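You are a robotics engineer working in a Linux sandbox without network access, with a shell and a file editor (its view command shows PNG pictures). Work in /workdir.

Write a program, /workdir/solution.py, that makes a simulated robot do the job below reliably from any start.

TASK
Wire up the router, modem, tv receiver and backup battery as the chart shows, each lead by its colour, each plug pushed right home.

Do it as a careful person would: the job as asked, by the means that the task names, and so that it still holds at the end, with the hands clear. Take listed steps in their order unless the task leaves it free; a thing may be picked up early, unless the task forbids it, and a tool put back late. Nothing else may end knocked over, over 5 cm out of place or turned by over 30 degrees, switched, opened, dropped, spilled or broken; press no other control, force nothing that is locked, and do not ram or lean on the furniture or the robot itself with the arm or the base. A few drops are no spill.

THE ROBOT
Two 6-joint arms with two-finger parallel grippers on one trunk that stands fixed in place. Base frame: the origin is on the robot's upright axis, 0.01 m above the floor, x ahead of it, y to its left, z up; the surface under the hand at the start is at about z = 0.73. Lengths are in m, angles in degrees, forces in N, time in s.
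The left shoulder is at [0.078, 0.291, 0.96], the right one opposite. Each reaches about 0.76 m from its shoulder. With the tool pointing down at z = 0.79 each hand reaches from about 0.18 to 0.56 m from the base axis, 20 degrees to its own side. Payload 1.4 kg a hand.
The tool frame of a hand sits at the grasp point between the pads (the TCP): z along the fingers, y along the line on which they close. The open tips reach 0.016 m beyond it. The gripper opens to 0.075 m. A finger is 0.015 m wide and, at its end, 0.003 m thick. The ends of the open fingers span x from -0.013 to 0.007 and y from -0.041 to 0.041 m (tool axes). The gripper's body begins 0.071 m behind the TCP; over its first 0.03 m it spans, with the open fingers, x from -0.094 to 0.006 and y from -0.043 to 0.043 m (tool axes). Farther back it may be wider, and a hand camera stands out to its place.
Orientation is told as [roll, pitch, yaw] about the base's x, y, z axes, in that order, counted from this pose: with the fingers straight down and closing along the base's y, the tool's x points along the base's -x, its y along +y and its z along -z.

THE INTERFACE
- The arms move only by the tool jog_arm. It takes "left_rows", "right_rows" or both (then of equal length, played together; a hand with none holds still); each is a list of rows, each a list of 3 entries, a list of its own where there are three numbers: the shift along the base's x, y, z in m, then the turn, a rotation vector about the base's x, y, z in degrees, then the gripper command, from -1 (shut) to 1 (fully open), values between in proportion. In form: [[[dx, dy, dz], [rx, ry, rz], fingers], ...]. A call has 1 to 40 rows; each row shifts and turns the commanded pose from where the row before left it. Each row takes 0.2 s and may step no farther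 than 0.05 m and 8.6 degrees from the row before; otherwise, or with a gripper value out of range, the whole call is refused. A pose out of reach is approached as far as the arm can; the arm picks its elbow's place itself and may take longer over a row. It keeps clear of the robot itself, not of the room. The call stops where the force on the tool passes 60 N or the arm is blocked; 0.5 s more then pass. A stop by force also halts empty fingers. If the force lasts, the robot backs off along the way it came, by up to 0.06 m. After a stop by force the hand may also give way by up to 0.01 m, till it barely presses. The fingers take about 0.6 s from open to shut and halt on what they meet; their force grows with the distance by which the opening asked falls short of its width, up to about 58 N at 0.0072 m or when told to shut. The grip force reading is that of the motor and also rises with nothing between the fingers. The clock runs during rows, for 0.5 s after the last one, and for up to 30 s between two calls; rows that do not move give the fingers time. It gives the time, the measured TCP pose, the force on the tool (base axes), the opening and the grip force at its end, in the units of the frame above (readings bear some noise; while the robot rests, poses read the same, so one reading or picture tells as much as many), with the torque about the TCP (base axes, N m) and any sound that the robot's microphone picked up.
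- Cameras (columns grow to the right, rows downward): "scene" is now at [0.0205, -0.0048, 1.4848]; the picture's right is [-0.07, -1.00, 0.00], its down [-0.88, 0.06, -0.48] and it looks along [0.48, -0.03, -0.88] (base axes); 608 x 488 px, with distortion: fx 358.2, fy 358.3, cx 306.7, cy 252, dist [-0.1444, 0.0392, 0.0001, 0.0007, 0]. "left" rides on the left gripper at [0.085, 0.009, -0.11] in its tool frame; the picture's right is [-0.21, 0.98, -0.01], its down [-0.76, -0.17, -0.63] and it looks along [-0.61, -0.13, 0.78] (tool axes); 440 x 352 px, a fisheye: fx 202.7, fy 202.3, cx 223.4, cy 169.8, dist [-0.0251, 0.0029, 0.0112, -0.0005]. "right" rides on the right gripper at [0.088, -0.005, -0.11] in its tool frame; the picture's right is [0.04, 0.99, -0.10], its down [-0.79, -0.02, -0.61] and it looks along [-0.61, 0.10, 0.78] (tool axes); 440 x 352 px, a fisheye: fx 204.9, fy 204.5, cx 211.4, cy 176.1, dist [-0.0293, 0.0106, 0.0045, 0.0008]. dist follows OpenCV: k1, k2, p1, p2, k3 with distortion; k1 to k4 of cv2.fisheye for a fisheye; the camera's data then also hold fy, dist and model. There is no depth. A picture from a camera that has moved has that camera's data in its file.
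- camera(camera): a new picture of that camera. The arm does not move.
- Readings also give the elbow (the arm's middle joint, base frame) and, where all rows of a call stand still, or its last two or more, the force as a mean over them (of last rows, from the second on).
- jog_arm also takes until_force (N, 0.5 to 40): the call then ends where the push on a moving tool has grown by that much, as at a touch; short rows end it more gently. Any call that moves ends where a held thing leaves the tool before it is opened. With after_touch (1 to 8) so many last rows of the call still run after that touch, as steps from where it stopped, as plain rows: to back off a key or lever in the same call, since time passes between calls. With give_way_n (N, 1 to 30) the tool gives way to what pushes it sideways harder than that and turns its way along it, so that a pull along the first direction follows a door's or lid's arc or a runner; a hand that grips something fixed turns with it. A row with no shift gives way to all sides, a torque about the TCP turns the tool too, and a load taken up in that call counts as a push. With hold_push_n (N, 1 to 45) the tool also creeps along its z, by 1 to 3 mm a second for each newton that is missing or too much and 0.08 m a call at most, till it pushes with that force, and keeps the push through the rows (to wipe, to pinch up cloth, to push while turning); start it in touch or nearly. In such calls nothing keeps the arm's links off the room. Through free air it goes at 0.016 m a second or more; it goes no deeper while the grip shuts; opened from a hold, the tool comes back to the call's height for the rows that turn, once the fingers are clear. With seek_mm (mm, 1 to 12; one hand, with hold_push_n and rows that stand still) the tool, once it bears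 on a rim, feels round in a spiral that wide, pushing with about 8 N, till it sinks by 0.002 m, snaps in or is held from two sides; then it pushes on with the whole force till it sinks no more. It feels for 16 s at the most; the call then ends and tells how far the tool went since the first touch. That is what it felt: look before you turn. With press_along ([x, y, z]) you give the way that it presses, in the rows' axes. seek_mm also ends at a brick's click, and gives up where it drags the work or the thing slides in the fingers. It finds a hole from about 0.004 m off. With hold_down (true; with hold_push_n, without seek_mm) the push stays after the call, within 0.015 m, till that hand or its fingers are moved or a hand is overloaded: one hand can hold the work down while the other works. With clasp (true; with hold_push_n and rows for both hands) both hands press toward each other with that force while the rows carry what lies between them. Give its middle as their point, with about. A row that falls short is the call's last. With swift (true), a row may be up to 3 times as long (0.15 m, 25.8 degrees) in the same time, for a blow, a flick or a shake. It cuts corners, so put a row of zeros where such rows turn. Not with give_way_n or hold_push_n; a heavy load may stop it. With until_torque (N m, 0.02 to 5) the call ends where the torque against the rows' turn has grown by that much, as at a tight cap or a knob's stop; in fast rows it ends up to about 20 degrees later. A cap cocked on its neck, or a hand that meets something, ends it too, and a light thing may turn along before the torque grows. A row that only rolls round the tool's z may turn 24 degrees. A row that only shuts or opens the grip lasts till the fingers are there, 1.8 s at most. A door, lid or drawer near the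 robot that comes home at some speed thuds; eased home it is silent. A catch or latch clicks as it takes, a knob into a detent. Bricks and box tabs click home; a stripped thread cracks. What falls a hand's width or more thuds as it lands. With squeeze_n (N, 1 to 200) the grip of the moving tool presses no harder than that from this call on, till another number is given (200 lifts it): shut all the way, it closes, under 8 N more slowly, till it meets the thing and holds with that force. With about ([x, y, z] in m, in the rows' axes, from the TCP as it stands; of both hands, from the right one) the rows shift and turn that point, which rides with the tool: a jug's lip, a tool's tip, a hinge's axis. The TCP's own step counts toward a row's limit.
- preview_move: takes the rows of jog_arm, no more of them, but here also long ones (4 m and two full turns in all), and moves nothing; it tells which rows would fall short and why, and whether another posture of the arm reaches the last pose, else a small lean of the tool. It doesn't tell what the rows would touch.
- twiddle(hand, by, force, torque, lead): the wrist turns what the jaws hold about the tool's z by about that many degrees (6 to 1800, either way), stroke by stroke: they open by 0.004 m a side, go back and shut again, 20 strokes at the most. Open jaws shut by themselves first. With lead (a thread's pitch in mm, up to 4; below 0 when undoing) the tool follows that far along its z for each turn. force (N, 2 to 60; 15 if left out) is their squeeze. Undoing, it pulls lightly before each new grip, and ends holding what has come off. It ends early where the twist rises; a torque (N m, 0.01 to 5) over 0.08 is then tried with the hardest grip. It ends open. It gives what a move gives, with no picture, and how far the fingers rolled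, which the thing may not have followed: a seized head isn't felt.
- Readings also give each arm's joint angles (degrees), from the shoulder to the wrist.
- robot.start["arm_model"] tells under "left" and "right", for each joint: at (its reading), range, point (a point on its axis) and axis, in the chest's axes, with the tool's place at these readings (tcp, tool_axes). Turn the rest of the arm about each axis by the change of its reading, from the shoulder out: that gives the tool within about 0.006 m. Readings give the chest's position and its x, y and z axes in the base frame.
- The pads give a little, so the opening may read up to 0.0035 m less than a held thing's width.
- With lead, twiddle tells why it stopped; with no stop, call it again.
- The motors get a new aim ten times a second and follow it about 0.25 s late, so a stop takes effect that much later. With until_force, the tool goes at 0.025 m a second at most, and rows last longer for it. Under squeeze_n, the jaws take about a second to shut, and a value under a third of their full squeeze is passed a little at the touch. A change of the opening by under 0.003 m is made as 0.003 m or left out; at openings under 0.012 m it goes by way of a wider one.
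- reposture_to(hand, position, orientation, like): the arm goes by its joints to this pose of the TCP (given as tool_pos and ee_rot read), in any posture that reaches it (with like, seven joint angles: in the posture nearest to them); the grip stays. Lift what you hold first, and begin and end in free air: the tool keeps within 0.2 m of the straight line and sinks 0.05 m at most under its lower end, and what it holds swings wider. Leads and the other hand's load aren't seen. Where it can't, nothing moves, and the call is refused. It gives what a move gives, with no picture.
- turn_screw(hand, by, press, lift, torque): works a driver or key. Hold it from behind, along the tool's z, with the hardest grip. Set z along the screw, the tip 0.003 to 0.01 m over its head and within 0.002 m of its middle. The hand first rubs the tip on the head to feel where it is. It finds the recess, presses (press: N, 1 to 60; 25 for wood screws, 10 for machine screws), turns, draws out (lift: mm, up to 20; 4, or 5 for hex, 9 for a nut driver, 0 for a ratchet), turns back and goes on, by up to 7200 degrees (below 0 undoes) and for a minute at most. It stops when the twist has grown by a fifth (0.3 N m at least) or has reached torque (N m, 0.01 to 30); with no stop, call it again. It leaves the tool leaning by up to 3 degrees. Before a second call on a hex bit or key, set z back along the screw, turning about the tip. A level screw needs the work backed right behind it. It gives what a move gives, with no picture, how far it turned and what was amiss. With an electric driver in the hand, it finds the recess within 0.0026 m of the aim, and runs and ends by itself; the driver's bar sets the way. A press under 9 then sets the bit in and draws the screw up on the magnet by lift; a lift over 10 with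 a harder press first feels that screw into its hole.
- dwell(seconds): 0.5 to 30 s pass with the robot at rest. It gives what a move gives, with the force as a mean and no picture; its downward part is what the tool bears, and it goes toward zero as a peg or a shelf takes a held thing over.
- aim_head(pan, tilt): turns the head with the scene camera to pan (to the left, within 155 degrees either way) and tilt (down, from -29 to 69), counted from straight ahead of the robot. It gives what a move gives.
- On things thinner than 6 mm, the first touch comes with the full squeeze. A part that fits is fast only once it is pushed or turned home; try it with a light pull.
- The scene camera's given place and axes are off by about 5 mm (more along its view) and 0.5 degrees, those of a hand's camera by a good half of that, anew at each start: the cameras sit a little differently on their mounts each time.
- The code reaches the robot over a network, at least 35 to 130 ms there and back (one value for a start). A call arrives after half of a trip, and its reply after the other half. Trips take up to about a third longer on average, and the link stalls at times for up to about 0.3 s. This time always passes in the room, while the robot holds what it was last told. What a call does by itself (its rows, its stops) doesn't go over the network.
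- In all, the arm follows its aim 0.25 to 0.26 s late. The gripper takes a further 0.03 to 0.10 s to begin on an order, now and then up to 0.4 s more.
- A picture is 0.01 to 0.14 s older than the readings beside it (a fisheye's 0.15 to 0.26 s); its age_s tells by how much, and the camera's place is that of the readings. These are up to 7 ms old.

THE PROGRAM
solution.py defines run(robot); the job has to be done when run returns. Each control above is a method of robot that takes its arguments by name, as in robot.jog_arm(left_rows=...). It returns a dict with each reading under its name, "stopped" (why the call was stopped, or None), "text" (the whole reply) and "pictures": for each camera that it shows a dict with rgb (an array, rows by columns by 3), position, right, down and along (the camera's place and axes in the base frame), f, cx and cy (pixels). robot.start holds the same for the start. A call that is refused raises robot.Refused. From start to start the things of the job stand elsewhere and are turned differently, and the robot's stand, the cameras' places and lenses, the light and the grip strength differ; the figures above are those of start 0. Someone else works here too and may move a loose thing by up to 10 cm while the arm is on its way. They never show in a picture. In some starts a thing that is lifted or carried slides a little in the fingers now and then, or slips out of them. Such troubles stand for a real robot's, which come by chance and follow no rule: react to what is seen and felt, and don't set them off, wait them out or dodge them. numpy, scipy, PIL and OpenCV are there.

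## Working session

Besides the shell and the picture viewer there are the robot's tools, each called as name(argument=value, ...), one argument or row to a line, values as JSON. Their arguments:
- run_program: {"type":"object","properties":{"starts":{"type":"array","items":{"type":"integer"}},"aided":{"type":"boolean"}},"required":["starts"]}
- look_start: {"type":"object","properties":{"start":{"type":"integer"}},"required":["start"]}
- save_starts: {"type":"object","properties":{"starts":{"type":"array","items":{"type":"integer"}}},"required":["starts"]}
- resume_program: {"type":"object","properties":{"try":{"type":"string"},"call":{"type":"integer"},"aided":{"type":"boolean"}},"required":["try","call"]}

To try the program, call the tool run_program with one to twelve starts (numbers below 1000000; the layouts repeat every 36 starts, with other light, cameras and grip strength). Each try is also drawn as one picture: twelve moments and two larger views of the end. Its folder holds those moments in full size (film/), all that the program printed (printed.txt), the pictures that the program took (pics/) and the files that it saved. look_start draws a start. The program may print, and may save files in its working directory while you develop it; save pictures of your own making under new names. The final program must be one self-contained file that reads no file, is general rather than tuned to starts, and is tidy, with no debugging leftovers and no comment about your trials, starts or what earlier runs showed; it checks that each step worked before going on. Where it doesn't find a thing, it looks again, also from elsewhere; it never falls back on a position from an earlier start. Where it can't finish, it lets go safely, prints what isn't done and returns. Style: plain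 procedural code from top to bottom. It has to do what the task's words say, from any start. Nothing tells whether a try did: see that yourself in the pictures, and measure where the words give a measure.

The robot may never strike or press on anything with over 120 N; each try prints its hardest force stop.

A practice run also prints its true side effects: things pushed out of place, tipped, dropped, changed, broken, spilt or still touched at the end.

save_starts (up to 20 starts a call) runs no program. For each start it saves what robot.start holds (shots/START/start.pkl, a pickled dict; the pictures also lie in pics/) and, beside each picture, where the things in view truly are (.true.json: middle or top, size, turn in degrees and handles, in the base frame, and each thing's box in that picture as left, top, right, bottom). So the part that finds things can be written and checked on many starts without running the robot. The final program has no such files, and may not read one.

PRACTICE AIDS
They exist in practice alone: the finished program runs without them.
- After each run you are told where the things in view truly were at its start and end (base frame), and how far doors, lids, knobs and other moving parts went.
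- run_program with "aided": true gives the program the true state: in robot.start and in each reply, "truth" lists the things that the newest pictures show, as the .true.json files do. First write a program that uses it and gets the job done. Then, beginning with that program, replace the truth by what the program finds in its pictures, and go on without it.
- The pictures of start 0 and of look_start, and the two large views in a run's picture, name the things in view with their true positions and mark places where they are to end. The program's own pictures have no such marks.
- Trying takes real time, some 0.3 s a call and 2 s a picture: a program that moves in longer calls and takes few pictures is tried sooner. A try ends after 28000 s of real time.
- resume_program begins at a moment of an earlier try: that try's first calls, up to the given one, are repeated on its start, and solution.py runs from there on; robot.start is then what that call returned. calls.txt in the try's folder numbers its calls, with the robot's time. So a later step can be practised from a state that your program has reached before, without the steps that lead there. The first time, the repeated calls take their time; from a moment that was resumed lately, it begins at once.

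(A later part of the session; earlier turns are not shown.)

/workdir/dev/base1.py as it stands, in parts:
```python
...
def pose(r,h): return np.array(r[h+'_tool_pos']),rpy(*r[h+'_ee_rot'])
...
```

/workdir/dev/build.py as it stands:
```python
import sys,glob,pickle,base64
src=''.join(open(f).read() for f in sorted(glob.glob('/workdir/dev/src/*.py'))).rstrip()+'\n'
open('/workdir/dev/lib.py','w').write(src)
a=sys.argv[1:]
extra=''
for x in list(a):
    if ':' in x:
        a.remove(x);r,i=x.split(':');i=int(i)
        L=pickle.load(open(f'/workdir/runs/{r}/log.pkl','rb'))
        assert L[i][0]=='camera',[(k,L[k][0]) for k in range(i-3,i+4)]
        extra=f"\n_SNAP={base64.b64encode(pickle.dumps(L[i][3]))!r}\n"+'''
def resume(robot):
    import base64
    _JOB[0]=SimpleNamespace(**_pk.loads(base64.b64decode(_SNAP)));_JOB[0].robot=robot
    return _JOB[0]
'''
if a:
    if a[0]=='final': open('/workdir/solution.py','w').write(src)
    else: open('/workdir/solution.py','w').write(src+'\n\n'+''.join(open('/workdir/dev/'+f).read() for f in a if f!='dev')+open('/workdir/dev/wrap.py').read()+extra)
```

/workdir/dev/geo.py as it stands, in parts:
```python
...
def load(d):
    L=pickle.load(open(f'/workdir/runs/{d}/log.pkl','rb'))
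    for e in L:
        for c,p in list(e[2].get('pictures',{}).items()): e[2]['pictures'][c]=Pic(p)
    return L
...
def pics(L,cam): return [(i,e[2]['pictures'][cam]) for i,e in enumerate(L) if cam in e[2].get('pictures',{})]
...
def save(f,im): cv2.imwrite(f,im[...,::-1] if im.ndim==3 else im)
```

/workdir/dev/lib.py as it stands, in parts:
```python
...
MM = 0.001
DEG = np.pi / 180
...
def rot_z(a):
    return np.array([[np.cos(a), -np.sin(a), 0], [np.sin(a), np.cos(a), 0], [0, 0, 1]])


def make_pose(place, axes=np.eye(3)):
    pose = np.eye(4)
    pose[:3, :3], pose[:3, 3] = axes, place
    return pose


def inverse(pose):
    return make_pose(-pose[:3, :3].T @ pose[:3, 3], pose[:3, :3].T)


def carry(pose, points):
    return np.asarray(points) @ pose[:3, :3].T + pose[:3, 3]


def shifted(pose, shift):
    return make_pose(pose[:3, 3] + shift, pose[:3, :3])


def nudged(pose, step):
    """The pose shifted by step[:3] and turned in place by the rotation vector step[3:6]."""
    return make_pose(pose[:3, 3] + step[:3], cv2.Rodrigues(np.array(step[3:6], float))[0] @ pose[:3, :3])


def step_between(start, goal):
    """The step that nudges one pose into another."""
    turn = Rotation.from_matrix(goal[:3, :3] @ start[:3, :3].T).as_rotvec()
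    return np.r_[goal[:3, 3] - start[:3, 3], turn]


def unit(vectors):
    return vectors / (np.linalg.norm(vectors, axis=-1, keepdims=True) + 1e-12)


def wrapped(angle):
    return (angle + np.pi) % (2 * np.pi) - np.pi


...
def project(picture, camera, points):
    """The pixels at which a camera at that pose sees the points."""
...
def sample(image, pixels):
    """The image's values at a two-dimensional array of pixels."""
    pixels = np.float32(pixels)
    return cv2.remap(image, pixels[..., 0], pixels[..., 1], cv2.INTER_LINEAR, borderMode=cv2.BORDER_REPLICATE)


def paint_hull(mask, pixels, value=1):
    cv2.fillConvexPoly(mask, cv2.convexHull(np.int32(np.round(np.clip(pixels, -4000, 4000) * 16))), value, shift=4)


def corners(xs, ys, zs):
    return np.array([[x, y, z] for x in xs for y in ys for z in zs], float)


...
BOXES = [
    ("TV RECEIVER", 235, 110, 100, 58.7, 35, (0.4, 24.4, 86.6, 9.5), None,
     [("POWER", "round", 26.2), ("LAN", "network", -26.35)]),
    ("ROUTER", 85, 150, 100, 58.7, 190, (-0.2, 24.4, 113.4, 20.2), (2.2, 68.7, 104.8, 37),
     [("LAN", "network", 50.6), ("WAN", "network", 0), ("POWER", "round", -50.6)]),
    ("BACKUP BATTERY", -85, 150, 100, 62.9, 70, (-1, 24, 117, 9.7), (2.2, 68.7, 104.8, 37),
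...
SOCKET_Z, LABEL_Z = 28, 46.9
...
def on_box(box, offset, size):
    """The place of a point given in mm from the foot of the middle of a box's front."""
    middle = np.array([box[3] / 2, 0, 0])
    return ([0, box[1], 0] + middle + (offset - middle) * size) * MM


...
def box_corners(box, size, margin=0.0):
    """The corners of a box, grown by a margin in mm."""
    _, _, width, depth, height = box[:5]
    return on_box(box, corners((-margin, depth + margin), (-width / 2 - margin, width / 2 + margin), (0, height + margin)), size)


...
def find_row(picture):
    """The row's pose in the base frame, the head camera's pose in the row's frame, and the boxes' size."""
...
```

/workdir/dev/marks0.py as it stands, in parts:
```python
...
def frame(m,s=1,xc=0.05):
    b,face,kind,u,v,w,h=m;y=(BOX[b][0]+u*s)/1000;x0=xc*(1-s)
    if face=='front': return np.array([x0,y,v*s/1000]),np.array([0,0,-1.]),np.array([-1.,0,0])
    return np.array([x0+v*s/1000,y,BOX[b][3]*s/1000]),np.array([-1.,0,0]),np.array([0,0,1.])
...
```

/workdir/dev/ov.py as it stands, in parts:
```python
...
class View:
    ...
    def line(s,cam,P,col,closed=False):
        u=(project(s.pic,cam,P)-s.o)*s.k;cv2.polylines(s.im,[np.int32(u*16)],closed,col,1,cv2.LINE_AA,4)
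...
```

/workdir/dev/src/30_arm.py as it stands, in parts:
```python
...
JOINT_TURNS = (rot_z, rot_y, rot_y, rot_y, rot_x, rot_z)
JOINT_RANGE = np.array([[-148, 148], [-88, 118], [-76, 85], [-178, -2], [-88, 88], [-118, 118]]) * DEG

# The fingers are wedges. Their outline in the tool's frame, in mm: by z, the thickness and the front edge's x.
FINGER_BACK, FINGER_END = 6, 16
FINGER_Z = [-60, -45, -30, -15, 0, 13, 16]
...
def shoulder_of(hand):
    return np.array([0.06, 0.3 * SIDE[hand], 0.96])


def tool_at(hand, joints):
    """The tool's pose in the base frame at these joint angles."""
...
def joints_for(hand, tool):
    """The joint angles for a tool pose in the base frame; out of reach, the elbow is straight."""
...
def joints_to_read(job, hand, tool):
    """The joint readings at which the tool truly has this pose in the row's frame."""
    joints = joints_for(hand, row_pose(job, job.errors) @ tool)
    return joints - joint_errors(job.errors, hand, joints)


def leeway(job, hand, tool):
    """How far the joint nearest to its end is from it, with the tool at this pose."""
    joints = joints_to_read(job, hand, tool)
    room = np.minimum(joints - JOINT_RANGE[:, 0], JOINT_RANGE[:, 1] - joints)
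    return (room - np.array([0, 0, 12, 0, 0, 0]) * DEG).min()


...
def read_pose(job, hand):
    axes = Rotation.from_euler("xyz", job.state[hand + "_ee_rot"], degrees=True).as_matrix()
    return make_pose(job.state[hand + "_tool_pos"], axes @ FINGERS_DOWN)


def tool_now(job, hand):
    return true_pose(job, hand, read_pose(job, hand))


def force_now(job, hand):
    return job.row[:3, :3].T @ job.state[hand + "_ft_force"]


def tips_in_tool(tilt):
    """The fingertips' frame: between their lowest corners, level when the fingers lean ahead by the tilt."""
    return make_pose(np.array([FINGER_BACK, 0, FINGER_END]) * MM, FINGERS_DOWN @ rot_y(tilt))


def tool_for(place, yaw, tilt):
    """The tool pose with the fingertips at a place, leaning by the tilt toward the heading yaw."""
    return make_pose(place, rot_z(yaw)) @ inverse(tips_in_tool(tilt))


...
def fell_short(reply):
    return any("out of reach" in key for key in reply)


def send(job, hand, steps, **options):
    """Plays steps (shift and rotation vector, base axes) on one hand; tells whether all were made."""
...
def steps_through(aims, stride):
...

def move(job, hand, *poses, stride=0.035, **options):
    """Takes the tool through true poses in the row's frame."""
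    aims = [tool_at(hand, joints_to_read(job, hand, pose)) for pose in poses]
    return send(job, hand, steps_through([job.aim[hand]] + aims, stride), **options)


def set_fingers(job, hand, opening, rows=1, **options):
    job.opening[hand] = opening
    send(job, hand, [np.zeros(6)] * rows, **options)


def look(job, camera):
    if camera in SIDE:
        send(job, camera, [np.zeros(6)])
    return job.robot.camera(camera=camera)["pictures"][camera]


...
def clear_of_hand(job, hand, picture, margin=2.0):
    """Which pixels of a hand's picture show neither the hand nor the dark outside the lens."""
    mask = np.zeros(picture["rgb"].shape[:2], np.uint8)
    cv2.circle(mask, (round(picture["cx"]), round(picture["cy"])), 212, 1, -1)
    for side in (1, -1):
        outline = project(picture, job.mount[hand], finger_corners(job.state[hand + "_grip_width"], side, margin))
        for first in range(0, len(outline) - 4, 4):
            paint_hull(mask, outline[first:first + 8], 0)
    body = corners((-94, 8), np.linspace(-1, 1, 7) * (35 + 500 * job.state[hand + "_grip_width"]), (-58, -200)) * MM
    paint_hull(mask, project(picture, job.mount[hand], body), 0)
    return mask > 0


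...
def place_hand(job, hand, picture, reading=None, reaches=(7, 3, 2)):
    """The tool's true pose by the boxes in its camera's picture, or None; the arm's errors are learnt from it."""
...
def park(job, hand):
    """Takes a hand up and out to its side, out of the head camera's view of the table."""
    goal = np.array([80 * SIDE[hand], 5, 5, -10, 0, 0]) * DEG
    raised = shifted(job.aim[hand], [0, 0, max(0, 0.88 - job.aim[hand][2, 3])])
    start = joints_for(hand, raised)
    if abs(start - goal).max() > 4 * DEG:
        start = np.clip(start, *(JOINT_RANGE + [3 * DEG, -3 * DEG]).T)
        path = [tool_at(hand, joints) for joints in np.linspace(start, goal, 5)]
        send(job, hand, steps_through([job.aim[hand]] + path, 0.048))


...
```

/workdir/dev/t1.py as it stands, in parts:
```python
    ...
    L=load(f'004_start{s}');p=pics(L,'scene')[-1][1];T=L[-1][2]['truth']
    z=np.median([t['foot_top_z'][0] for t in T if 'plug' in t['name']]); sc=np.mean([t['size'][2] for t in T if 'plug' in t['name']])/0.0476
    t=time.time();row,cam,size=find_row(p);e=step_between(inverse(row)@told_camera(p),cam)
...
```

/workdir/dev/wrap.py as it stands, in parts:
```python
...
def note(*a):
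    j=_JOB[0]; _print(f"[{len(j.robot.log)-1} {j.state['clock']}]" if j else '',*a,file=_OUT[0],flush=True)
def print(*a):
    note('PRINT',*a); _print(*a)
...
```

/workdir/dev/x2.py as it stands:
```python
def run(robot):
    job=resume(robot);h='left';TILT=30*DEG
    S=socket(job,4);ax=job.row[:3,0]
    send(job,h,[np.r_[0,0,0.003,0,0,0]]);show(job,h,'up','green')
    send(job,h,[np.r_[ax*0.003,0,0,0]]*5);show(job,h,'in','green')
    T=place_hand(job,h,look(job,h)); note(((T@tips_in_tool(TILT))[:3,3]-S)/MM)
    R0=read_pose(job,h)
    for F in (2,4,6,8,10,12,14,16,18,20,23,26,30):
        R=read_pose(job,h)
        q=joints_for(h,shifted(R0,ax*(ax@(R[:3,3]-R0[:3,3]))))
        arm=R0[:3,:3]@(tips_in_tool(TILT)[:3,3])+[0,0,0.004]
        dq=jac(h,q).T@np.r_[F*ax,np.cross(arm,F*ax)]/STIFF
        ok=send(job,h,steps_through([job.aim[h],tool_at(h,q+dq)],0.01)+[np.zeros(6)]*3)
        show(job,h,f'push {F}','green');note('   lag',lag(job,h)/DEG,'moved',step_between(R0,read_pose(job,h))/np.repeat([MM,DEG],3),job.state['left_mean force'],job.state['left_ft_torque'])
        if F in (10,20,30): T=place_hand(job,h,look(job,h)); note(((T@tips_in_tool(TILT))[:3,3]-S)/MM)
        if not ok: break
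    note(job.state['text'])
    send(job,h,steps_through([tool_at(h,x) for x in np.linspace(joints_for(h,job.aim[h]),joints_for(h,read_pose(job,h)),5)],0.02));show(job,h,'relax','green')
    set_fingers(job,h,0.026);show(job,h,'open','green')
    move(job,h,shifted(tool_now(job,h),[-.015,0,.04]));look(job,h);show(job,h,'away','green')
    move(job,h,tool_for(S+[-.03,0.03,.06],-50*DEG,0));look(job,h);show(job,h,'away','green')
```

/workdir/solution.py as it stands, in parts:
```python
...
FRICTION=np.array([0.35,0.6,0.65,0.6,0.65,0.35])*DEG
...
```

View /tmp/m.png

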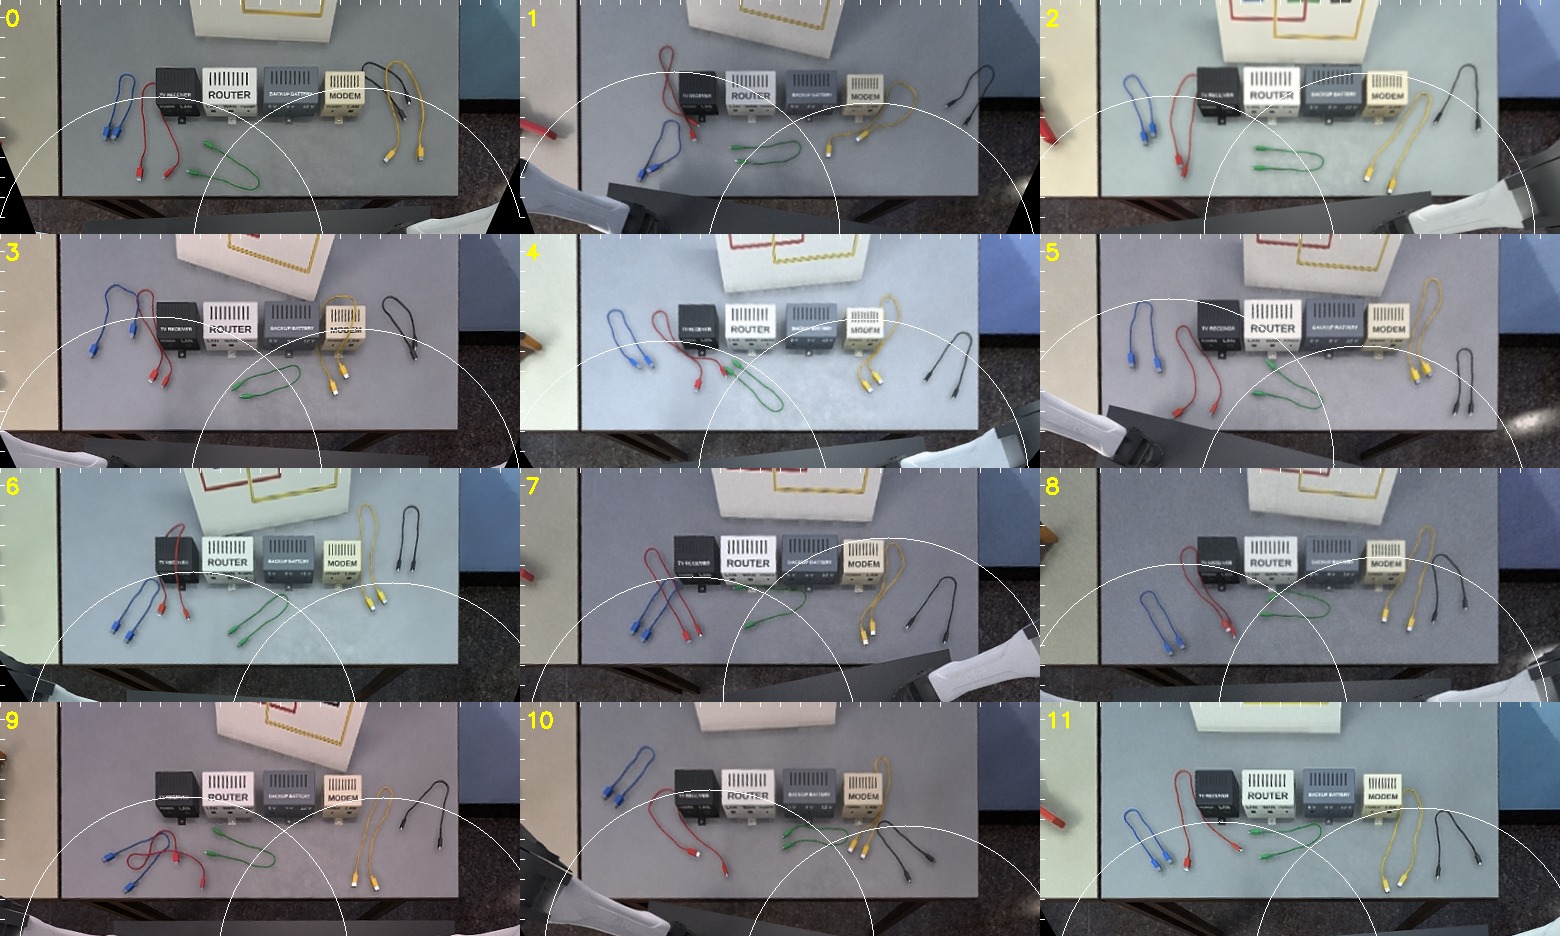

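```bash
cd /workdir/dev; cat > src/40_plugs.py <<'E'
# ---------------------------------------------------------------- seeing plugs and leads

# A plug's frame lies in the middle of its body, x toward the metal nose. Millimetres at size 1:
# the body's width and height, then the nose's length, width and height.
PLUGS = {"round": (12, 12, 9.5, 5.5, 5.5), "network": (14.2, 12, 14, 12, 8.3), "flat": (16, 10, 10, 12.3, 4.5)}
HALF_BODY = 13
HUES = {"red": 358, "yellow": 46, "green": 132, "blue": 218}
TABLE_X, TABLE_Y = (-0.235, 0.4), (-0.59, 0.59)


def plug_parts(kind, size):
    """Points in a plug's frame whose hulls are its body, its sleeve and its nose."""
    def ring(x, width, height, rounded):
        turn = np.arange(16) * np.pi / 8 if rounded else np.arange(1, 8, 2) * np.pi / 4
        gain = 0.5 if rounded else 0.5 ** 0.5
        return np.c_[turn * 0 + x, gain * width * np.cos(turn), gain * height * np.sin(turn)] * size * MM

    width, height, length, *nose = PLUGS[kind]
    return (np.vstack([ring(x, width, height, kind == "round") for x in (-HALF_BODY, HALF_BODY)]),
            np.vstack([ring(-HALF_BODY, 7, 7, True), ring(-HALF_BODY - 10, 5, 5, True)]),
            np.vstack([ring(x, *nose, kind == "round") for x in (HALF_BODY, HALF_BODY + length)]))


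def on_table(points, margin=0.0):
    x, y = points[..., 0], points[..., 1]
    return (x > TABLE_X[0] + margin) & (x < TABLE_X[1]) & (y > TABLE_Y[0] + margin) & (y < TABLE_Y[1] - margin)


def meets_box(job, eye, points, margin):
    """Which lines of sight, from the eye through the points, run into a box."""
    hit = np.zeros(points.shape[:-1], bool)
    for box in BOXES:
        ends = (box_corners(box, job.size, margin)[[0, -1]] - eye) / (points - eye + 1e-12)[..., None, :]
        hit |= np.maximum(ends.min(-2).max(-1), 0) < ends.max(-2).min(-1)
    return hit


def table_view(job, picture, camera, free, middle, half, cell):
    """A picture spread out on the table, with a map from 0 to 1 for each lead's colour."""
    xs, ys = (middle[i] + np.arange(-round(half[i] / cell), round(half[i] / cell) + 1) * cell for i in (0, 1))
    grid = np.stack(np.meshgrid(xs, ys, [6 * MM], indexing="ij"), -1)[:, :, 0]
    pixels = project(picture, camera, grid)
    seen = (sample(np.pad(np.float32(free[1:-1, 1:-1]), 1), pixels) > 0.99) & on_table(grid)
    bare = seen & ~meets_box(job, camera[:3, 3], grid, 3)
    rgb = sample(np.float32(picture["rgb"]), pixels) + 4
    rgb /= np.median(rgb[bare], axis=0) if bare.any() else 128
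    hue, saturation, value = cv2.split(cv2.cvtColor(rgb, cv2.COLOR_RGB2HSV))
    strength = np.clip((saturation * np.minimum(value / 0.4, 1) - np.where(bare, 0.1, 0.3)) / 0.35, 0, 1)
    maps = {colour: strength * np.clip(2.5 - abs(wrapped((hue - own) * DEG)) / (12 * DEG), 0, 1) * seen
            for colour, own in HUES.items()}
    window = cv2.getStructuringElement(cv2.MORPH_ELLIPSE, (round(16 * MM / cell) * 2 + 1,) * 2)
    ground = cv2.morphologyEx(np.minimum(cv2.GaussianBlur(value, (0, 0), 2), 1.1) * bare, cv2.MORPH_CLOSE, window)
    maps["black"] = np.clip((0.8 - value / (ground + 1e-3)) / 0.3, 0, 1) * np.clip(3 - 7 * saturation, 0, 1) * bare
    return SimpleNamespace(grid=grid, cell=cell, eye=camera[:3, 3], seen=seen, bare=bare, maps=maps, rgb=rgb)


def plug_stencil(view, parts, place, heading):
    """Weights that add up to one on the colour map of a plug that lies at about this place."""
    reach, sight = round(36 * MM / view.cell), place - view.eye

    def shade(points, grown=0.0):
        points = points @ rot_z(heading).T
        flat = (points - points[:, 2:] * sight / sight[2])[:, None, 1::-1] + grown * unit(corners((-1, 0, 1), (-1, 0, 1), [0])[:, :2])
        mask = np.zeros((6 * reach + 3,) * 2, np.float32)
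        paint_hull(mask, (flat.reshape(-1, 2) / view.cell + reach) * 3 + 1)
        return cv2.resize(mask, (2 * reach + 1,) * 2, interpolation=cv2.INTER_AREA)

    body, sleeve, nose = parts
    inside, beside = shade(body), 1 - shade(body, 1 * MM)
    zones = ((0.65, inside * (1 - shade(nose))), (0.35, shade(sleeve, -0.5 * MM) * beside),
             (-0.6, shade(body, 4 * MM) * (1 - inside) * (1 - shade(sleeve, 1 * MM))), (-0.4, shade(nose) * beside))
    return sum(weight * zone / max(zone.sum(), 20 * (MM / view.cell) ** 2) for weight, zone in zones)


def search_plug(job, view, colour, kind, near, reach, headings):
    """The place and heading, within reach of a place, at which a plug fits the view best."""
    span = round(36 * MM / view.cell) + round(reach / view.cell)
    middle = np.round((near[:2] - view.grid[0, 0, :2]) / view.cell)
    known = view.bare if colour == "black" else view.seen
    window = cv2.warpAffine(np.float32(np.where(known, view.maps[colour], 0.3)), np.c_[np.eye(2), span - middle[::-1]],
                            (2 * span + 1,) * 2, borderValue=0.3)
    parts, place, best = plug_parts(kind, job.size), view.grid[0, 0] + np.r_[middle, 0] * view.cell, None
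    for heading in headings:
        scores = cv2.matchTemplate(window, np.float32(plug_stencil(view, parts, place, heading)), cv2.TM_CCORR)
        _, score, _, at = cv2.minMaxLoc(scores)
        if best is None or score > best.score:
            shift = (np.array(at[::-1]) - len(scores) // 2) * view.cell
            best = SimpleNamespace(colour=colour, kind=kind, score=score, heading=heading, place=place + np.r_[shift, 0])
    return best


def find_plugs(job, view, colour, kinds, least=0.3):
    """What looks like plugs of a colour on the table, the clearest first."""
    thick = cv2.GaussianBlur(np.float32(view.maps[colour]), (0, 0), 5 * MM / view.cell)
    found = []
    while thick.max() > 0.45 and len(found) < 8:
        place = view.grid[np.unravel_index(thick.argmax(), thick.shape)]
        thick[np.linalg.norm(view.grid - place, axis=-1) < 16 * MM] = 0
        found.append(max((search_plug(job, view, colour, kind, place, 14 * MM, np.arange(0, 360, 7.5) * DEG) for kind in kinds),
                         key=lambda plug: plug.score))
    plugs = []
    for plug in sorted(found, key=lambda plug: -plug.score):
        offsets = [abs((plug.place - other.place) @ rot_z(other.heading)) for other in plugs]
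        if plug.score > least and all(along > 24 * MM or across > 9 * MM for along, across, _ in offsets):
            plugs.append(plug)
    return plugs


E
python3 build.py; cat > d4.py <<'E'
from lib import *
from geo import *
import time
KINDS={'red':('round','flat'),'blue':('network',),'yellow':('network',),'green':('round',),'black':('round',)}
ims=[]
for s in range(12):
    L=load(f'004_start{s}');ps=pics(L,'scene');i,pic=ps[1]
    row,head,size=find_row(pic);job=SimpleNamespace(size=size)
    tr=[e[2]['truth'] for e in L[i:] if 'truth' in e[2]][0]
    t0=time.time()
    v=table_view(job,pic,head,np.ones(pic['rgb'].shape[:2],bool),[0.02,0],[.26,.6],.002)
    im=np.uint8(np.clip(v.rgb*140,0,255));out=[]
    for c,k in KINDS.items():
        for p in find_plugs(job,v,c,k):
            T=[(np.linalg.norm((carry(inverse(row),t['centre'])-p.place)[:2]),t) for t in tr if c in t['name'] and 'plug' in t['name']]
            d,t=min(T,key=lambda x:x[0]);da=wrapped((t['yaw']+90)*DEG-np.arctan2(row[1,0],row[0,0])-p.heading)/DEG
            out.append(f"{c[:3]}{p.kind[0] if p.kind in t['name'] else '!'} {p.score:.2f}/{d/MM:.0f}/{da:.0f}")
            a=(p.place-v.grid[0,0])[1::-1]/v.cell;b=a+np.array([np.sin(p.heading),np.cos(p.heading)])*20
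            cv2.line(im,tuple(np.int32(a*16)),tuple(np.int32(b*16)),(255,0,255),1,cv2.LINE_AA,4)
    print(s,round(time.time()-t0,1),'  '.join(out));ims.append(im[::-1,::-1])
save('/tmp/m.png',np.vstack([np.hstack(ims[i:i+3]) for i in range(0,len(ims),3)]))
E
python3 d4.py
```

```text
0 1.5 redf 0.86/0/1  redr 0.83/1/-2  red! 0.52/184/158  red! 0.49/148/-22  red! 0.49/234/173  blun 0.73/1/-4  blun 0.73/1/-3  blun 0.42/44/162  yeln 0.83/4/-4  yeln 0.83/5/-5  yeln 0.63/269/153  yeln 0.55/183/101  yeln 0.51/163/-170  grer 0.79/4/0  grer 0.76/5/-1  blar 0.79/3/0  blar 0.69/3/1  blar 0.34/876/121
1 1.1 redf 0.80/1/3  red! 0.78/1/2  redr 0.53/169/-133  blun 0.80/2/4  blun 0.73/2/-1  yeln 0.80/2/-5  yeln 0.74/1/-1  yeln 0.54/341/-31  yeln 0.37/359/-106  yeln 0.37/384/70  grer 0.70/3/-2  grer 0.67/4/1  blar 0.76/3/-3  blar 0.71/6/2
2 1.1 redr 0.76/11/-3  redf 0.72/12/5  blun 0.77/9/-3  blun 0.76/12/6  yeln 0.80/9/-3  yeln 0.76/10/1  yeln 0.54/494/-29  yeln 0.53/399/1  yeln 0.36/446/99  grer 0.62/11/-2  grer 0.61/12/3  blar 0.75/14/2  blar 0.75/18/-0
3 1.2 redf 0.84/12/1  redr 0.78/12/1  red! 0.55/82/128  blun 0.82/12/2  blun 0.79/12/5  yeln 0.81/10/-4  yeln 0.78/10/-4  yeln 0.65/318/48  yeln 0.45/414/108  grer 0.75/11/6  grer 0.70/11/-2  blar 0.78/12/3  blar 0.70/13/-162
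4 1.0 redf 0.76/7/-4  redr 0.74/5/-2  red! 0.52/136/116  red! 0.47/77/-79  blun 0.79/6/-0  blun 0.77/5/-0  yeln 0.75/7/-0  yeln 0.73/9/-0  yeln 0.60/59/75  yeln 0.49/463/135  yeln 0.31/394/-30  yeln 0.31/385/-30  grer 0.63/11/6  grer 0.62/14/1  blar 0.81/11/-1  blar 0.77/13/3
5 1.1 redf 0.82/3/5  redr 0.76/3/3  blun 0.81/4/-1  blun 0.79/4/5  yeln 0.76/5/-1  yeln 0.76/5/-0  yeln 0.43/487/127  yeln 0.36/413/90  grer 0.67/5/1  grer 0.62/7/2  blar 0.71/6/0  blar 0.68/7/4
6 1.1 redf 0.80/6/2  red! 0.76/8/0  redr 0.34/379/-60  blun 0.77/7/-1  blun 0.76/7/4  yeln 0.82/5/-1  yeln 0.82/4/-0  yeln 0.63/463/14  yeln 0.42/403/-46  yeln 0.42/375/-46  grer 0.66/4/-1  grer 0.65/4/4  blar 0.78/3/-2  blar 0.77/4/-3  blar 0.36/650/20
7 1.1 redf 0.79/13/4  red! 0.77/12/-5  blun 0.78/12/-1  blun 0.76/12/-2  yeln 0.76/6/-4  yeln 0.75/6/-2  yeln 0.53/91/-117  yeln 0.51/398/-79  yeln 0.40/412/71  yeln 0.37/435/71  grer 0.63/11/-1  grer 0.53/14/-172  blar 0.78/11/1  blar 0.74/9/0
8 1.0 red! 0.77/3/-10  redf 0.66/2/6  blun 0.79/3/-1  blun 0.79/3/-1  yeln 0.79/4/1  yeln 0.77/4/-3  yeln 0.46/355/-108  yeln 0.34/419/57  yeln 0.33/403/-70  grer 0.59/4/4  grer 0.54/3/5  blar 0.75/1/2  blar 0.63/4/5
9 1.2 redr 0.79/4/-1  redf 0.77/4/-6  red! 0.51/96/77  red! 0.50/71/-118  blun 0.80/5/4  blun 0.79/7/5  yeln 0.80/4/-2  yeln 0.78/4/-2  yeln 0.63/408/13  yeln 0.46/470/-54  yeln 0.39/514/66  grer 0.65/10/4  grer 0.63/7/1  blar 0.80/7/2  blar 0.78/6/0
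10 1.0 redf 0.79/2/1  red! 0.79/2/2  blun 0.75/5/0  blun 0.75/5/0  yeln 0.75/3/3  yeln 0.74/2/-7  yeln 0.57/123/165  yeln 0.50/94/-127  grer 0.65/3/-4  grer 0.64/2/2  blar 0.76/4/3  blar 0.74/6/0
11 1.1 redf 0.83/2/-1  red! 0.77/2/2  blun 0.83/2/3  blun 0.83/2/3  yeln 0.80/6/-3  yeln 0.79/5/1  yeln 0.48/172/147  grer 0.72/2/-2  grer 0.71/2/-1  blar 0.80/3/1  blar 0.73/3/-0
```

View /tmp/m.png

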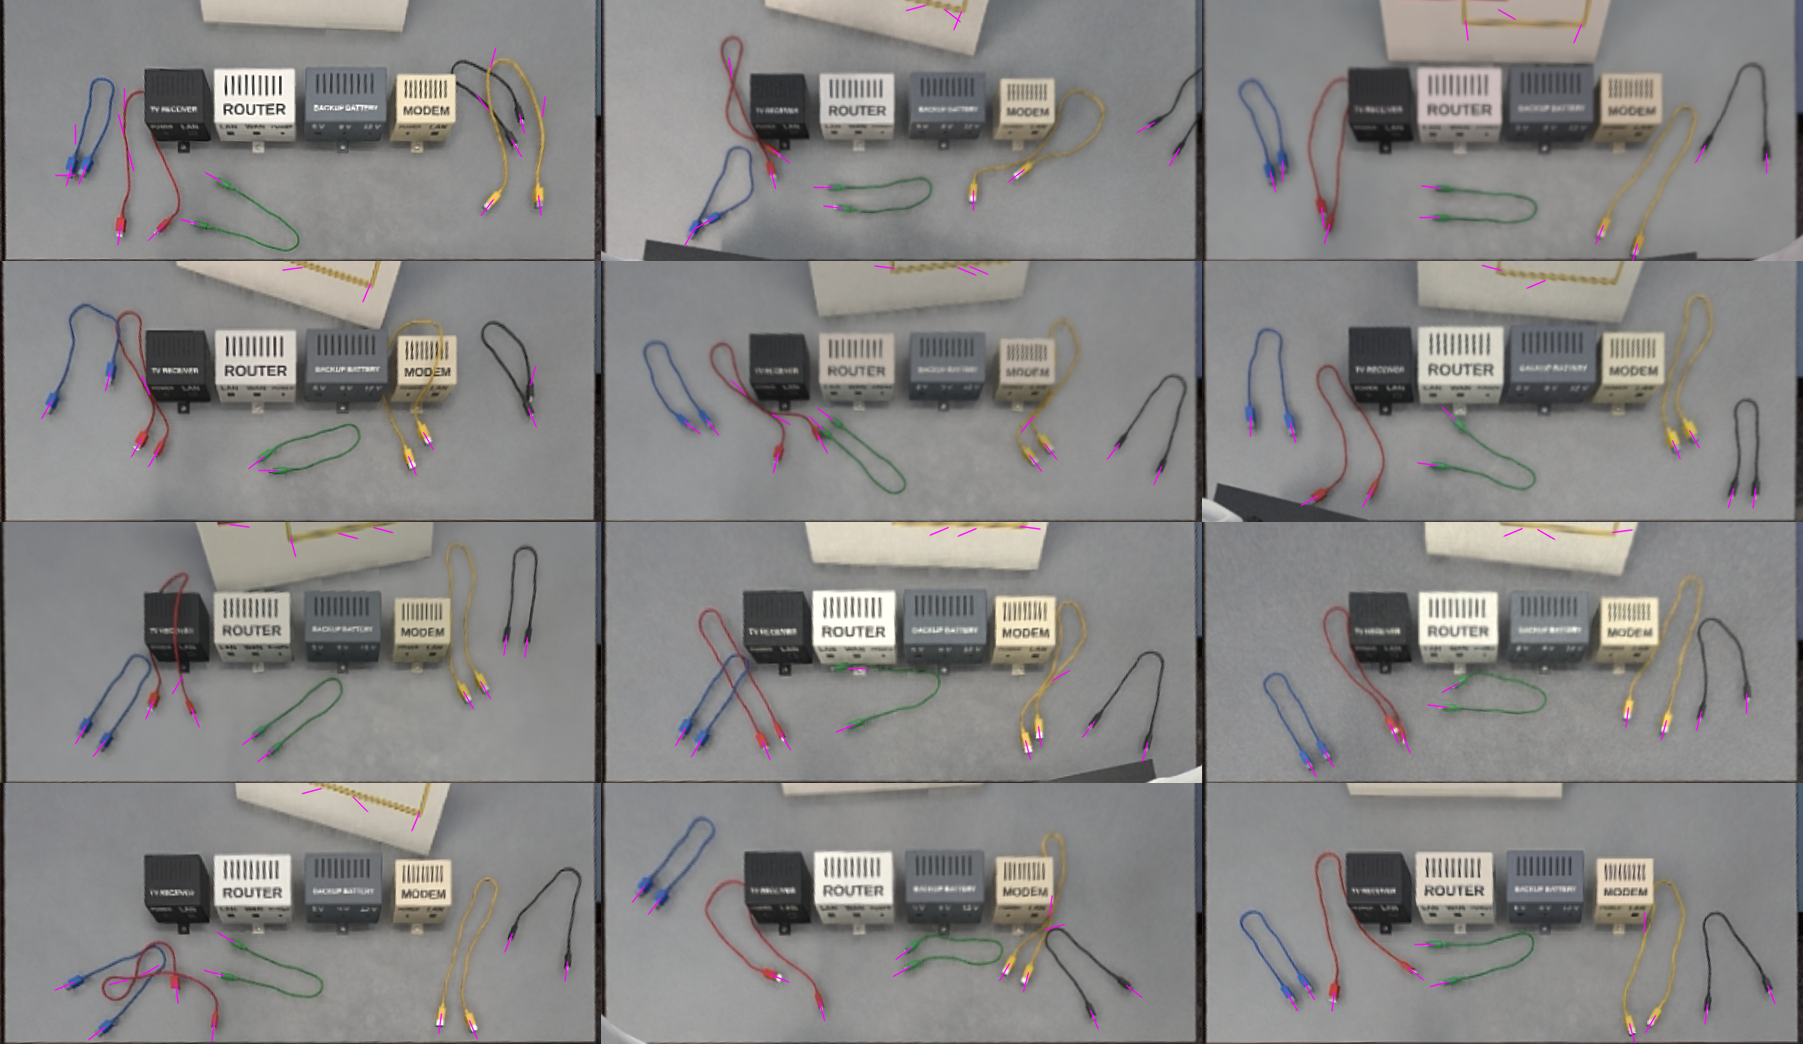

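```bash
cd /workdir/dev; python3 - <<'E'
s=open('src/30_arm.py').read()
a=s.index("def move(job");b=s.index("def set_fingers")
s=s[:a]+'''def aim_at(job, hand, *postures, stride=0.035, rest=0):
    """Takes the arm's aim through these joint angles, each kept within its range."""
    aims = [tool_at(hand, np.clip(joints, *(JOINT_RANGE + [1 * DEG, -1 * DEG]).T)) for joints in postures]
    return send(job, hand, steps_through([job.aim[hand]] + aims, stride) + [np.zeros(6)] * rest)


def move(job, hand, *poses, stride=0.035):
    """Takes the tool through true poses in the row's frame."""
    return aim_at(job, hand, *(joints_to_read(job, hand, pose) for pose in poses), stride=stride)


def settle(job, hand, goal, within, tries=4):
    """Brings the tool right to a near pose, leading each joint by what its friction holds it back."""
    wanted = tool_at(hand, joints_to_read(job, hand, goal))
    leads, each = np.array([-FRICTION, FRICTION]), np.arange(6)
    for _ in range(tries):
        reading, joints = read_pose(job, hand), joints_now(job, hand)
        miss = step_between(reading, wanted)
        if np.linalg.norm(miss[:3]) < within and np.linalg.norm(miss[3:]) < 0.8 * DEG:
            return
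        miss[3:] *= np.clip(np.linalg.norm(miss[3:]) / (0.3 * DEG) - 1, 0, 1)
        turns = joints_for(hand, nudged(reading, miss)) - joints
        way, going = np.int32(turns > 0), abs(turns) > 0.05 * FRICTION
        if not aim_at(job, hand, joints + np.where(going, turns + leads[way, each], 0.7 * lag_of(job, hand)), stride=0.005, rest=1):
            return
        leads[way[going], each[going]] = np.clip(lag_of(job, hand), -2 * FRICTION, 2 * FRICTION)[going]
        note('   settle', miss / np.repeat([MM, DEG], 3), step_between(read_pose(job, hand), wanted)[:3] / MM, lag_of(job, hand) / DEG)


def lead_for(job, hand, joints, force, point):
    """How far the aim must lead each soft joint for a point of the tool to press with a force, and not tip."""
    tool, force = tool_at(hand, joints), job.row[:3, :3] @ force
    slopes = [(carry(tool_at(hand, joints + step), point) - carry(tool, point)) / 1e-5 for step in 1e-5 * np.eye(6)]
    return slopes @ force / STIFFNESS


def stance_of(tool):
    """The fingertips' place, the heading and the tilt of a tool pose."""
    heading = np.arctan2(-tool[0, 1], tool[1, 1])
    ahead, _, up = rot_z(-heading) @ tool[:3, 2]
    return carry(tool, tips_in_tool(0)[:3, 3]), heading, np.arctan2(ahead, -up)


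def bearing(job, hand, place):
    """The heading from an arm's shoulder to a place."""
    x, y, _ = place - carry(inverse(job.row), shoulder_of(hand))
    return np.arctan2(y, x)


def path_to(job, hand, goal, by=()):
    """Poses that take the fingertips by way of some places to a goal, turning the way that the wrist can."""
    (start, heading, tilt), (end, last_heading, last_tilt) = stance_of(tool_now(job, hand)), stance_of(goal)
    twist, last_twist = wrapped(heading - bearing(job, hand, start)), wrapped(last_heading - bearing(job, hand, end))
    stops = np.array([start, *by, end])
    lengths = np.r_[0, np.cumsum(np.linalg.norm(np.diff(stops, axis=0), axis=1) + 1e-6)]
    count = int(max(lengths[-1] / 0.04, abs(last_twist - twist) / (22 * DEG))) + 2
    poses = []
    for share in np.linspace(0, 1, count)[1:-1]:
        place = np.array([np.interp(share * lengths[-1], lengths, axis) for axis in stops.T])
        poses.append(tool_for(place, bearing(job, hand, place) + twist + share * (last_twist - twist), tilt + share * (last_tilt - tilt)))
    return poses + [goal]


def raised(tool, height=TRAVEL_HEIGHT):
    """The pose, lifted as far as is needed to have the fingertips at this height."""
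    return shifted(tool, [0, 0, max(0, height - stance_of(tool)[0][2])])


def travel(job, hand, goal, by=()):
    """Lifts the hand clear of the boxes, takes it over and lowers it to the goal."""
    if stance_of(tool_now(job, hand))[0][2] < TRAVEL_HEIGHT - 0.012:
        move(job, hand, raised(tool_now(job, hand)))
    return move(job, hand, *path_to(job, hand, raised(goal), by), goal)


'''+s[b:]
s=s.replace('''def force_now(job, hand):
    return job.row[:3, :3].T @ job.state[hand + "_ft_force"]
''','''def joints_now(job, hand):
    return joints_for(hand, read_pose(job, hand))


def lag_of(job, hand):
    """How far each joint trails its aim."""
    return joints_for(hand, job.aim[hand]) - joints_now(job, hand)
''')
s=s.replace("[-76, 85]","[-64, 85]").replace('''    room = np.minimum(joints - JOINT_RANGE[:, 0], JOINT_RANGE[:, 1] - joints)
    return (room - np.array([0, 0, 12, 0, 0, 0]) * DEG).min()''','''    return np.minimum(joints - JOINT_RANGE[:, 0], JOINT_RANGE[:, 1] - joints).min()''')
s=s.replace("\n# The fingers are wedges.","STIFFNESS = np.array([80, 80, 80, 10, 10, 10])\nFRICTION = np.array([0.35, 0.6, 0.65, 0.6, 0.65, 0.35]) * DEG\nTRAVEL_HEIGHT = 0.085\n\n# The fingers are wedges.")
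s=s.replace('''    raised = shifted(job.aim[hand], [0, 0, max(0, 0.88 - job.aim[hand][2, 3])])
    start = joints_for(hand, raised)
    if abs(start - goal).max() > 4 * DEG:
        start = np.clip(start, *(JOINT_RANGE + [3 * DEG, -3 * DEG]).T)
        path = [tool_at(hand, joints) for joints in np.linspace(start, goal, 5)]
        send(job, hand, steps_through([job.aim[hand]] + path, 0.048))''','''    start = joints_for(hand, shifted(job.aim[hand], [0, 0, max(0, 0.88 - job.aim[hand][2, 3])]))
    if abs(start - goal).max() > 4 * DEG:
        aim_at(job, hand, *np.linspace(start, goal, 5), stride=0.048)''')
open('src/30_arm.py','w').write(s)
E
cat >> src/40_plugs.py <<'E'
def outline_of(picture, camera, pose, hulls):
    """Points, in their own frame, on the outlines of some hulls, and the outward normals in the picture."""
    points, normals = [], []
    for hull in hulls:
        pixels = project(picture, camera, carry(pose, hull))
        order = cv2.convexHull(np.float32(pixels), returnPoints=False)[:, 0]
        for i, j in zip(order, np.roll(order, -1)):
            count = max(1, round(np.linalg.norm(pixels[j] - pixels[i]) / 1.5))
            normal = unit(pixels[j] - pixels[i])[::-1] * [1, -1]
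            points += [hull[i] + (hull[j] - hull[i]) * (k + 0.5) / count for k in range(count)]
            normals += [normal * np.sign(normal @ (pixels[i] - pixels.mean(0)))] * count
    return np.array(points), np.array(normals)


def see_held(job, hand, picture, plug, slack):
    """Where the held plug sits in the tool's frame, by its outline; slack is how far it may have slid and turned."""
    camera, rgb = job.mount[hand], (np.float32(picture["rgb"]) + 4) / job.white[hand]
    free = np.float32(clear_of_hand(job, hand, picture, 0.8))
    if plug.colour == "black":
        likeness = -np.log(rgb.sum(-1)) / 0.6
    else:
        likeness = colour_maps(rgb / rgb.max(-1, keepdims=True), 0.2)[plug.colour]
    hulls = plug_parts(plug.kind, job.size)[:2]
    points, normals = outline_of(picture, camera, plug.held, hulls)

    def moved(step):
        return plug.held @ nudged(np.eye(4), step)

    def standing_out(places):
        pixels = project(picture, camera, places)
        shown = (sample(free, pixels) > 0.5) | (places[..., 0] > FINGER_BACK * MM) & (plug.colour != "black")
        return np.clip(sample(likeness, pixels - 1.8 * normals) - sample(likeness, pixels + 1.8 * normals), -1, 1) * shown

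    steps = corners(np.arange(-12, 12.1, 1.5) * MM, np.arange(-7, 7.1, 0.5) * MM, np.arange(-24, 25, 3) * DEG) @ np.eye(6)[[0, 2, 4]]
    scores = standing_out(np.array([carry(moved(step), points) for step in steps])).sum(1)
    step = steps[(scores - np.hypot(1, steps / slack).sum(1)).argmax()]
    across = np.linspace(-3, 3, 13)[:, None, None]
    for _ in range(5):
        points, normals = outline_of(picture, camera, moved(step), hulls)
        weights = np.clip(standing_out(carry(moved(step), points)[None])[0] * 3 - 0.6, 0, 1)
        pixels = project(picture, camera, carry(moved(step), points))
        profile = sample(rgb, pixels + across * normals)
        inner, outer = profile[:3].mean(0), profile[-3:].mean(0)
        cover = np.clip(((profile - outer) * (inner - outer)).sum(-1) / (((inner - outer) ** 2).sum(-1) + 1e-6), 0, 1)
        edges = pixels + normals * 0.5 * (cover - 0.5).sum(0)[:, None]

        def misfit(x):
            seen = project(picture, camera, carry(moved(x * slack), points))
            return np.r_[((seen - edges) * normals).sum(1) * weights / 0.7, x]

        fit = least_squares(misfit, step / slack, loss="soft_l1", f_scale=0.7)
        step = fit.x * slack
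    return moved(step), weights.sum()


E
python3 - <<'E'
s=open('/workdir/dev/src/40_plugs.py').read()
a=s.index("    rgb /= np.median");b=s.index("def plug_stencil")
s=s[:a]+'''    white = np.median(rgb[bare], axis=0) if bare.any() else np.float32([128] * 3)
    rgb /= white
    maps = {colour: found * seen for colour, found in colour_maps(rgb, np.where(bare, 0.1, 0.3)).items()}
    value = rgb.max(-1)
    window = cv2.getStructuringElement(cv2.MORPH_ELLIPSE, (round(16 * MM / cell) * 2 + 1,) * 2)
    ground = cv2.morphologyEx(np.minimum(cv2.GaussianBlur(value, (0, 0), 2), 1.1) * bare, cv2.MORPH_CLOSE, window)
    maps["black"] = np.clip((0.8 - value / (ground + 1e-3)) / 0.3, 0, 1) * np.clip(7 * rgb.min(-1) / value - 4, 0, 1) * bare
    return SimpleNamespace(grid=grid, cell=cell, eye=camera[:3, 3], seen=seen, bare=bare, maps=maps, white=white, rgb=rgb)


'''+s[b:]
s=s.replace('''def table_view(''','''def colour_maps(rgb, pale):
    """For each bright colour, from 0 to 1, how much the pixels have of it beyond a pale tint."""
    hue, saturation, value = cv2.split(cv2.cvtColor(np.float32(rgb), cv2.COLOR_RGB2HSV))
    strength = np.clip((saturation * np.minimum(value / 0.4, 1) - pale) / 0.35, 0, 1)
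    return {colour: np.float32(strength * np.clip(2.5 - abs(wrapped((hue - own) * DEG)) / (12 * DEG), 0, 1))
            for colour, own in HUES.items()}


def table_view(''')
open('/workdir/dev/src/40_plugs.py','w').write(s)
E
cat > xh.py <<'E'
U6=np.repeat([MM,DEG],3)
TILT=33*DEG
TABLE_GAP=3*MM
KINDS={'red':('round','flat'),'blue':('network',),'yellow':('network',),'green':('round',),'black':('round',)}
def felt(job,h):
    q=joints_now(job,h)
    return np.linalg.lstsq(np.transpose([lead_for(job,h,q,f,tips_in_tool(0)[:3,3])/FRICTION for f in np.eye(3)]),lag_of(job,h)/FRICTION,rcond=None)[0]
def show(job,h,tag):
    s=job.state
    P=[t for t in s.get('truth',[]) if 'plug' in t['name']]
    t=min(P,key=lambda t:np.linalg.norm(np.subtract(t['centre'],s[h+'_tool_pos'])),default=None)
    note(tag,'tips',(stance_of(tool_now(job,h))[0]/MM).round(1),'plug',t and (t['centre'],t['yaw'],t.get('tilt'),t['foot_top_z']),'F',felt(job,h).round(1),'w',s[h+'_grip_width'],s['stopped'] or '',s.get('heard',''),'SHORT'*fell_short(s))
def socket(job,i):
    return [on_box(b,[0,s[2],SOCKET_Z],job.size) for b in BOXES for s in b[8]][i]
def head_view(job):
    pic=look(job,'scene')
    return table_view(job,pic,job.head,np.ones(pic['rgb'].shape[:2],bool),[0.0,0],[.24,.6],.002)
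def relook(job,h,plug,reach,turn,floor=0):
    pic=look(job,h)
    cam=shifted(tool_now(job,h),[0,0,-floor])@job.mount[h]
    v=table_view(job,pic,cam,clear_of_hand(job,h,pic,1),plug.place,[.07,.07],.00075)
    job.white[h]=v.white
    p=search_plug(job,v,plug.colour,plug.kind,plug.place,reach,plug.heading+np.arange(-turn,turn+1,3)*DEG)
    note('  relook',p.place/MM,round(p.heading/DEG),round(p.score,2))
    return p
def press(job,h,pose,force,point,rest=0):
    q=joints_to_read(job,h,pose)
    return aim_at(job,h,q+lead_for(job,h,q,force,point),stride=0.008,rest=rest)
def grab(job,h,plug,turned,tilt):
    def grip(z):
        d=rot_z(plug.heading+turned)[:,0]
        return tool_for(plug.place*[1,1,0]-d*(0.004 if turned else 0.0095*job.size)+[0,0,z],plug.heading+turned,tilt)
    job.opening[h]=0.03
    note('leeway',leeway(job,h,grip(0))/DEG)
    travel(job,h,grip(.07));plug=relook(job,h,plug,.015,15)
    move(job,h,grip(.022));settle(job,h,grip(.022),1.5*MM,1);plug=relook(job,h,plug,.008,9)
    settle(job,h,grip(.008),1.5*MM,2);show(job,h,'low')
    for i in range(3):
        z=stance_of(tool_now(job,h))[0][2]
        press(job,h,grip(z),[0,0,-4.5],tips_in_tool(0)[:3,3]);show(job,h,'down')
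        if stance_of(tool_now(job,h))[0][2]>z-0.7*MM: break
    floor=stance_of(tool_now(job,h))[0][2]-TABLE_GAP
    plug=relook(job,h,plug,.008,6,floor)
    note('  grip miss',rot_z(-plug.heading-turned)@step_between(tool_now(job,h),grip(floor+TABLE_GAP))[:3]/MM)
    press(job,h,tool_now(job,h),[0,0,-1.5],tips_in_tool(0)[:3,3])
    set_fingers(job,h,0,2);show(job,h,'shut')
    T=shifted(tool_now(job,h),[0,0,-floor]);place,heading,t=stance_of(T)
    along=(plug.place-place)@rot_z(heading)[:,0]
    plug.held=tips_in_tool(t)@make_pose([along,0,PLUGS[plug.kind][1]/2*job.size*MM-TABLE_GAP],rot_z(turned))
    inhand(job,h,plug,look(job,h),tilt,np.array([3,1,.7,1,1,1])*U6)
    move(job,h,raised(tool_now(job,h)));inhand(job,h,plug,look(job,h),tilt);show(job,h,'up')
    plug.floor=floor
    return plug
def inhand(job,h,plug,pic,tilt=TILT,slack=np.array([2,1,1,1,3,1])*U6):
    plug.held,n=see_held(job,h,pic,plug,slack)
    note('  held',step_between(np.eye(4),inverse(tips_in_tool(tilt))@plug.held)/U6,round(n))
def lay(job,h,plug,place,heading):
    goal=make_pose([*place,PLUGS[plug.kind][1]/2*MM],rot_z(heading))@inverse(plug.held)
    note('lay leeway',leeway(job,h,goal)/DEG)
    travel(job,h,shifted(goal,[0,0,.01]));settle(job,h,shifted(goal,[0,0,-.002]),2*MM,1);show(job,h,'laid')
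    set_fingers(job,h,0.03);show(job,h,'open')
    plug.place=np.array([*place,.006]);plug.heading=heading
    move(job,h,raised(tool_now(job,h)));show(job,h,'free')
    return relook(job,h,plug,.03,90)
def nose_of(job,plug): return plug.held@make_pose([(HALF_BODY+PLUGS[plug.kind][2])*job.size*MM,0,0])
def where(job,h,plug,S,refit=True):
    pic=look(job,h);T=place_hand(job,h,pic)
    if refit: inhand(job,h,plug,pic)
    note('  nose',step_between(make_pose(S),T@nose_of(job,plug))/U6);return T
def line_up(job,h,plug,S,off,n=3):
    for it in range(n):
        T=where(job,h,plug,S,it==0)
        G=make_pose(S+off)@inverse(nose_of(job,plug))
        if np.linalg.norm(((T@nose_of(job,plug))[:3,3]-S-off)*[.3,1,1])<0.4*MM: break
        settle(job,h,tool_now(job,h)@inverse(T)@G,0.3*MM)
def push(job,h,plug,forces,T0=None):
    T0=tool_now(job,h) if T0 is None else T0
    for F in forces:
        ok=press(job,h,shifted(T0,(tool_now(job,h)-T0)[:3,3]*[1,0,0]),[F,0,0],nose_of(job,plug)[:3,3],1)
        show(job,h,f'push {F}')
        if not ok or 'heard' in job.state: break
    return 'heard' in job.state
def relax(job,h):
    aim_at(job,h,*(joints_now(job,h)+s*lag_of(job,h) for s in (.75,.5,.25,0)));aim_at(job,h,joints_now(job,h))
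def leave(job,h):
    set_fingers(job,h,0.028);show(job,h,'open')
    move(job,h,shifted(tool_now(job,h),[-.006,0,.03]),shifted(tool_now(job,h),[-.02,0,.065]));look(job,h);show(job,h,'away')
E
cat > x3.py <<'E'
def run(robot):
    job=resume(robot);h='right';job.white={}
    plug=max(find_plugs(job,head_view(job),'yellow',KINDS['yellow'])[:2],key=lambda p:p.place[1])
    plug=grab(job,h,plug,np.pi,15*DEG)
    plug=lay(job,h,plug,[-.13,-.28],85*DEG)
    plug=grab(job,h,plug,0,TILT)
    S=socket(job,9)
    travel(job,h,make_pose(S+[-.015,0,0])@inverse(nose_of(job,plug)))
    line_up(job,h,plug,S,[-.003,0,0])
    T0=tool_now(job,h)
    push(job,h,plug,(1,2,3),T0);where(job,h,plug,S)
    push(job,h,plug,(5,7,9,11,13,15,17,19,21,23),T0);where(job,h,plug,S)
    relax(job,h);where(job,h,plug,S)
    leave(job,h)
E
python3 build.py xh.py x3.py 007_start0:42
```

```text
(no output)
```

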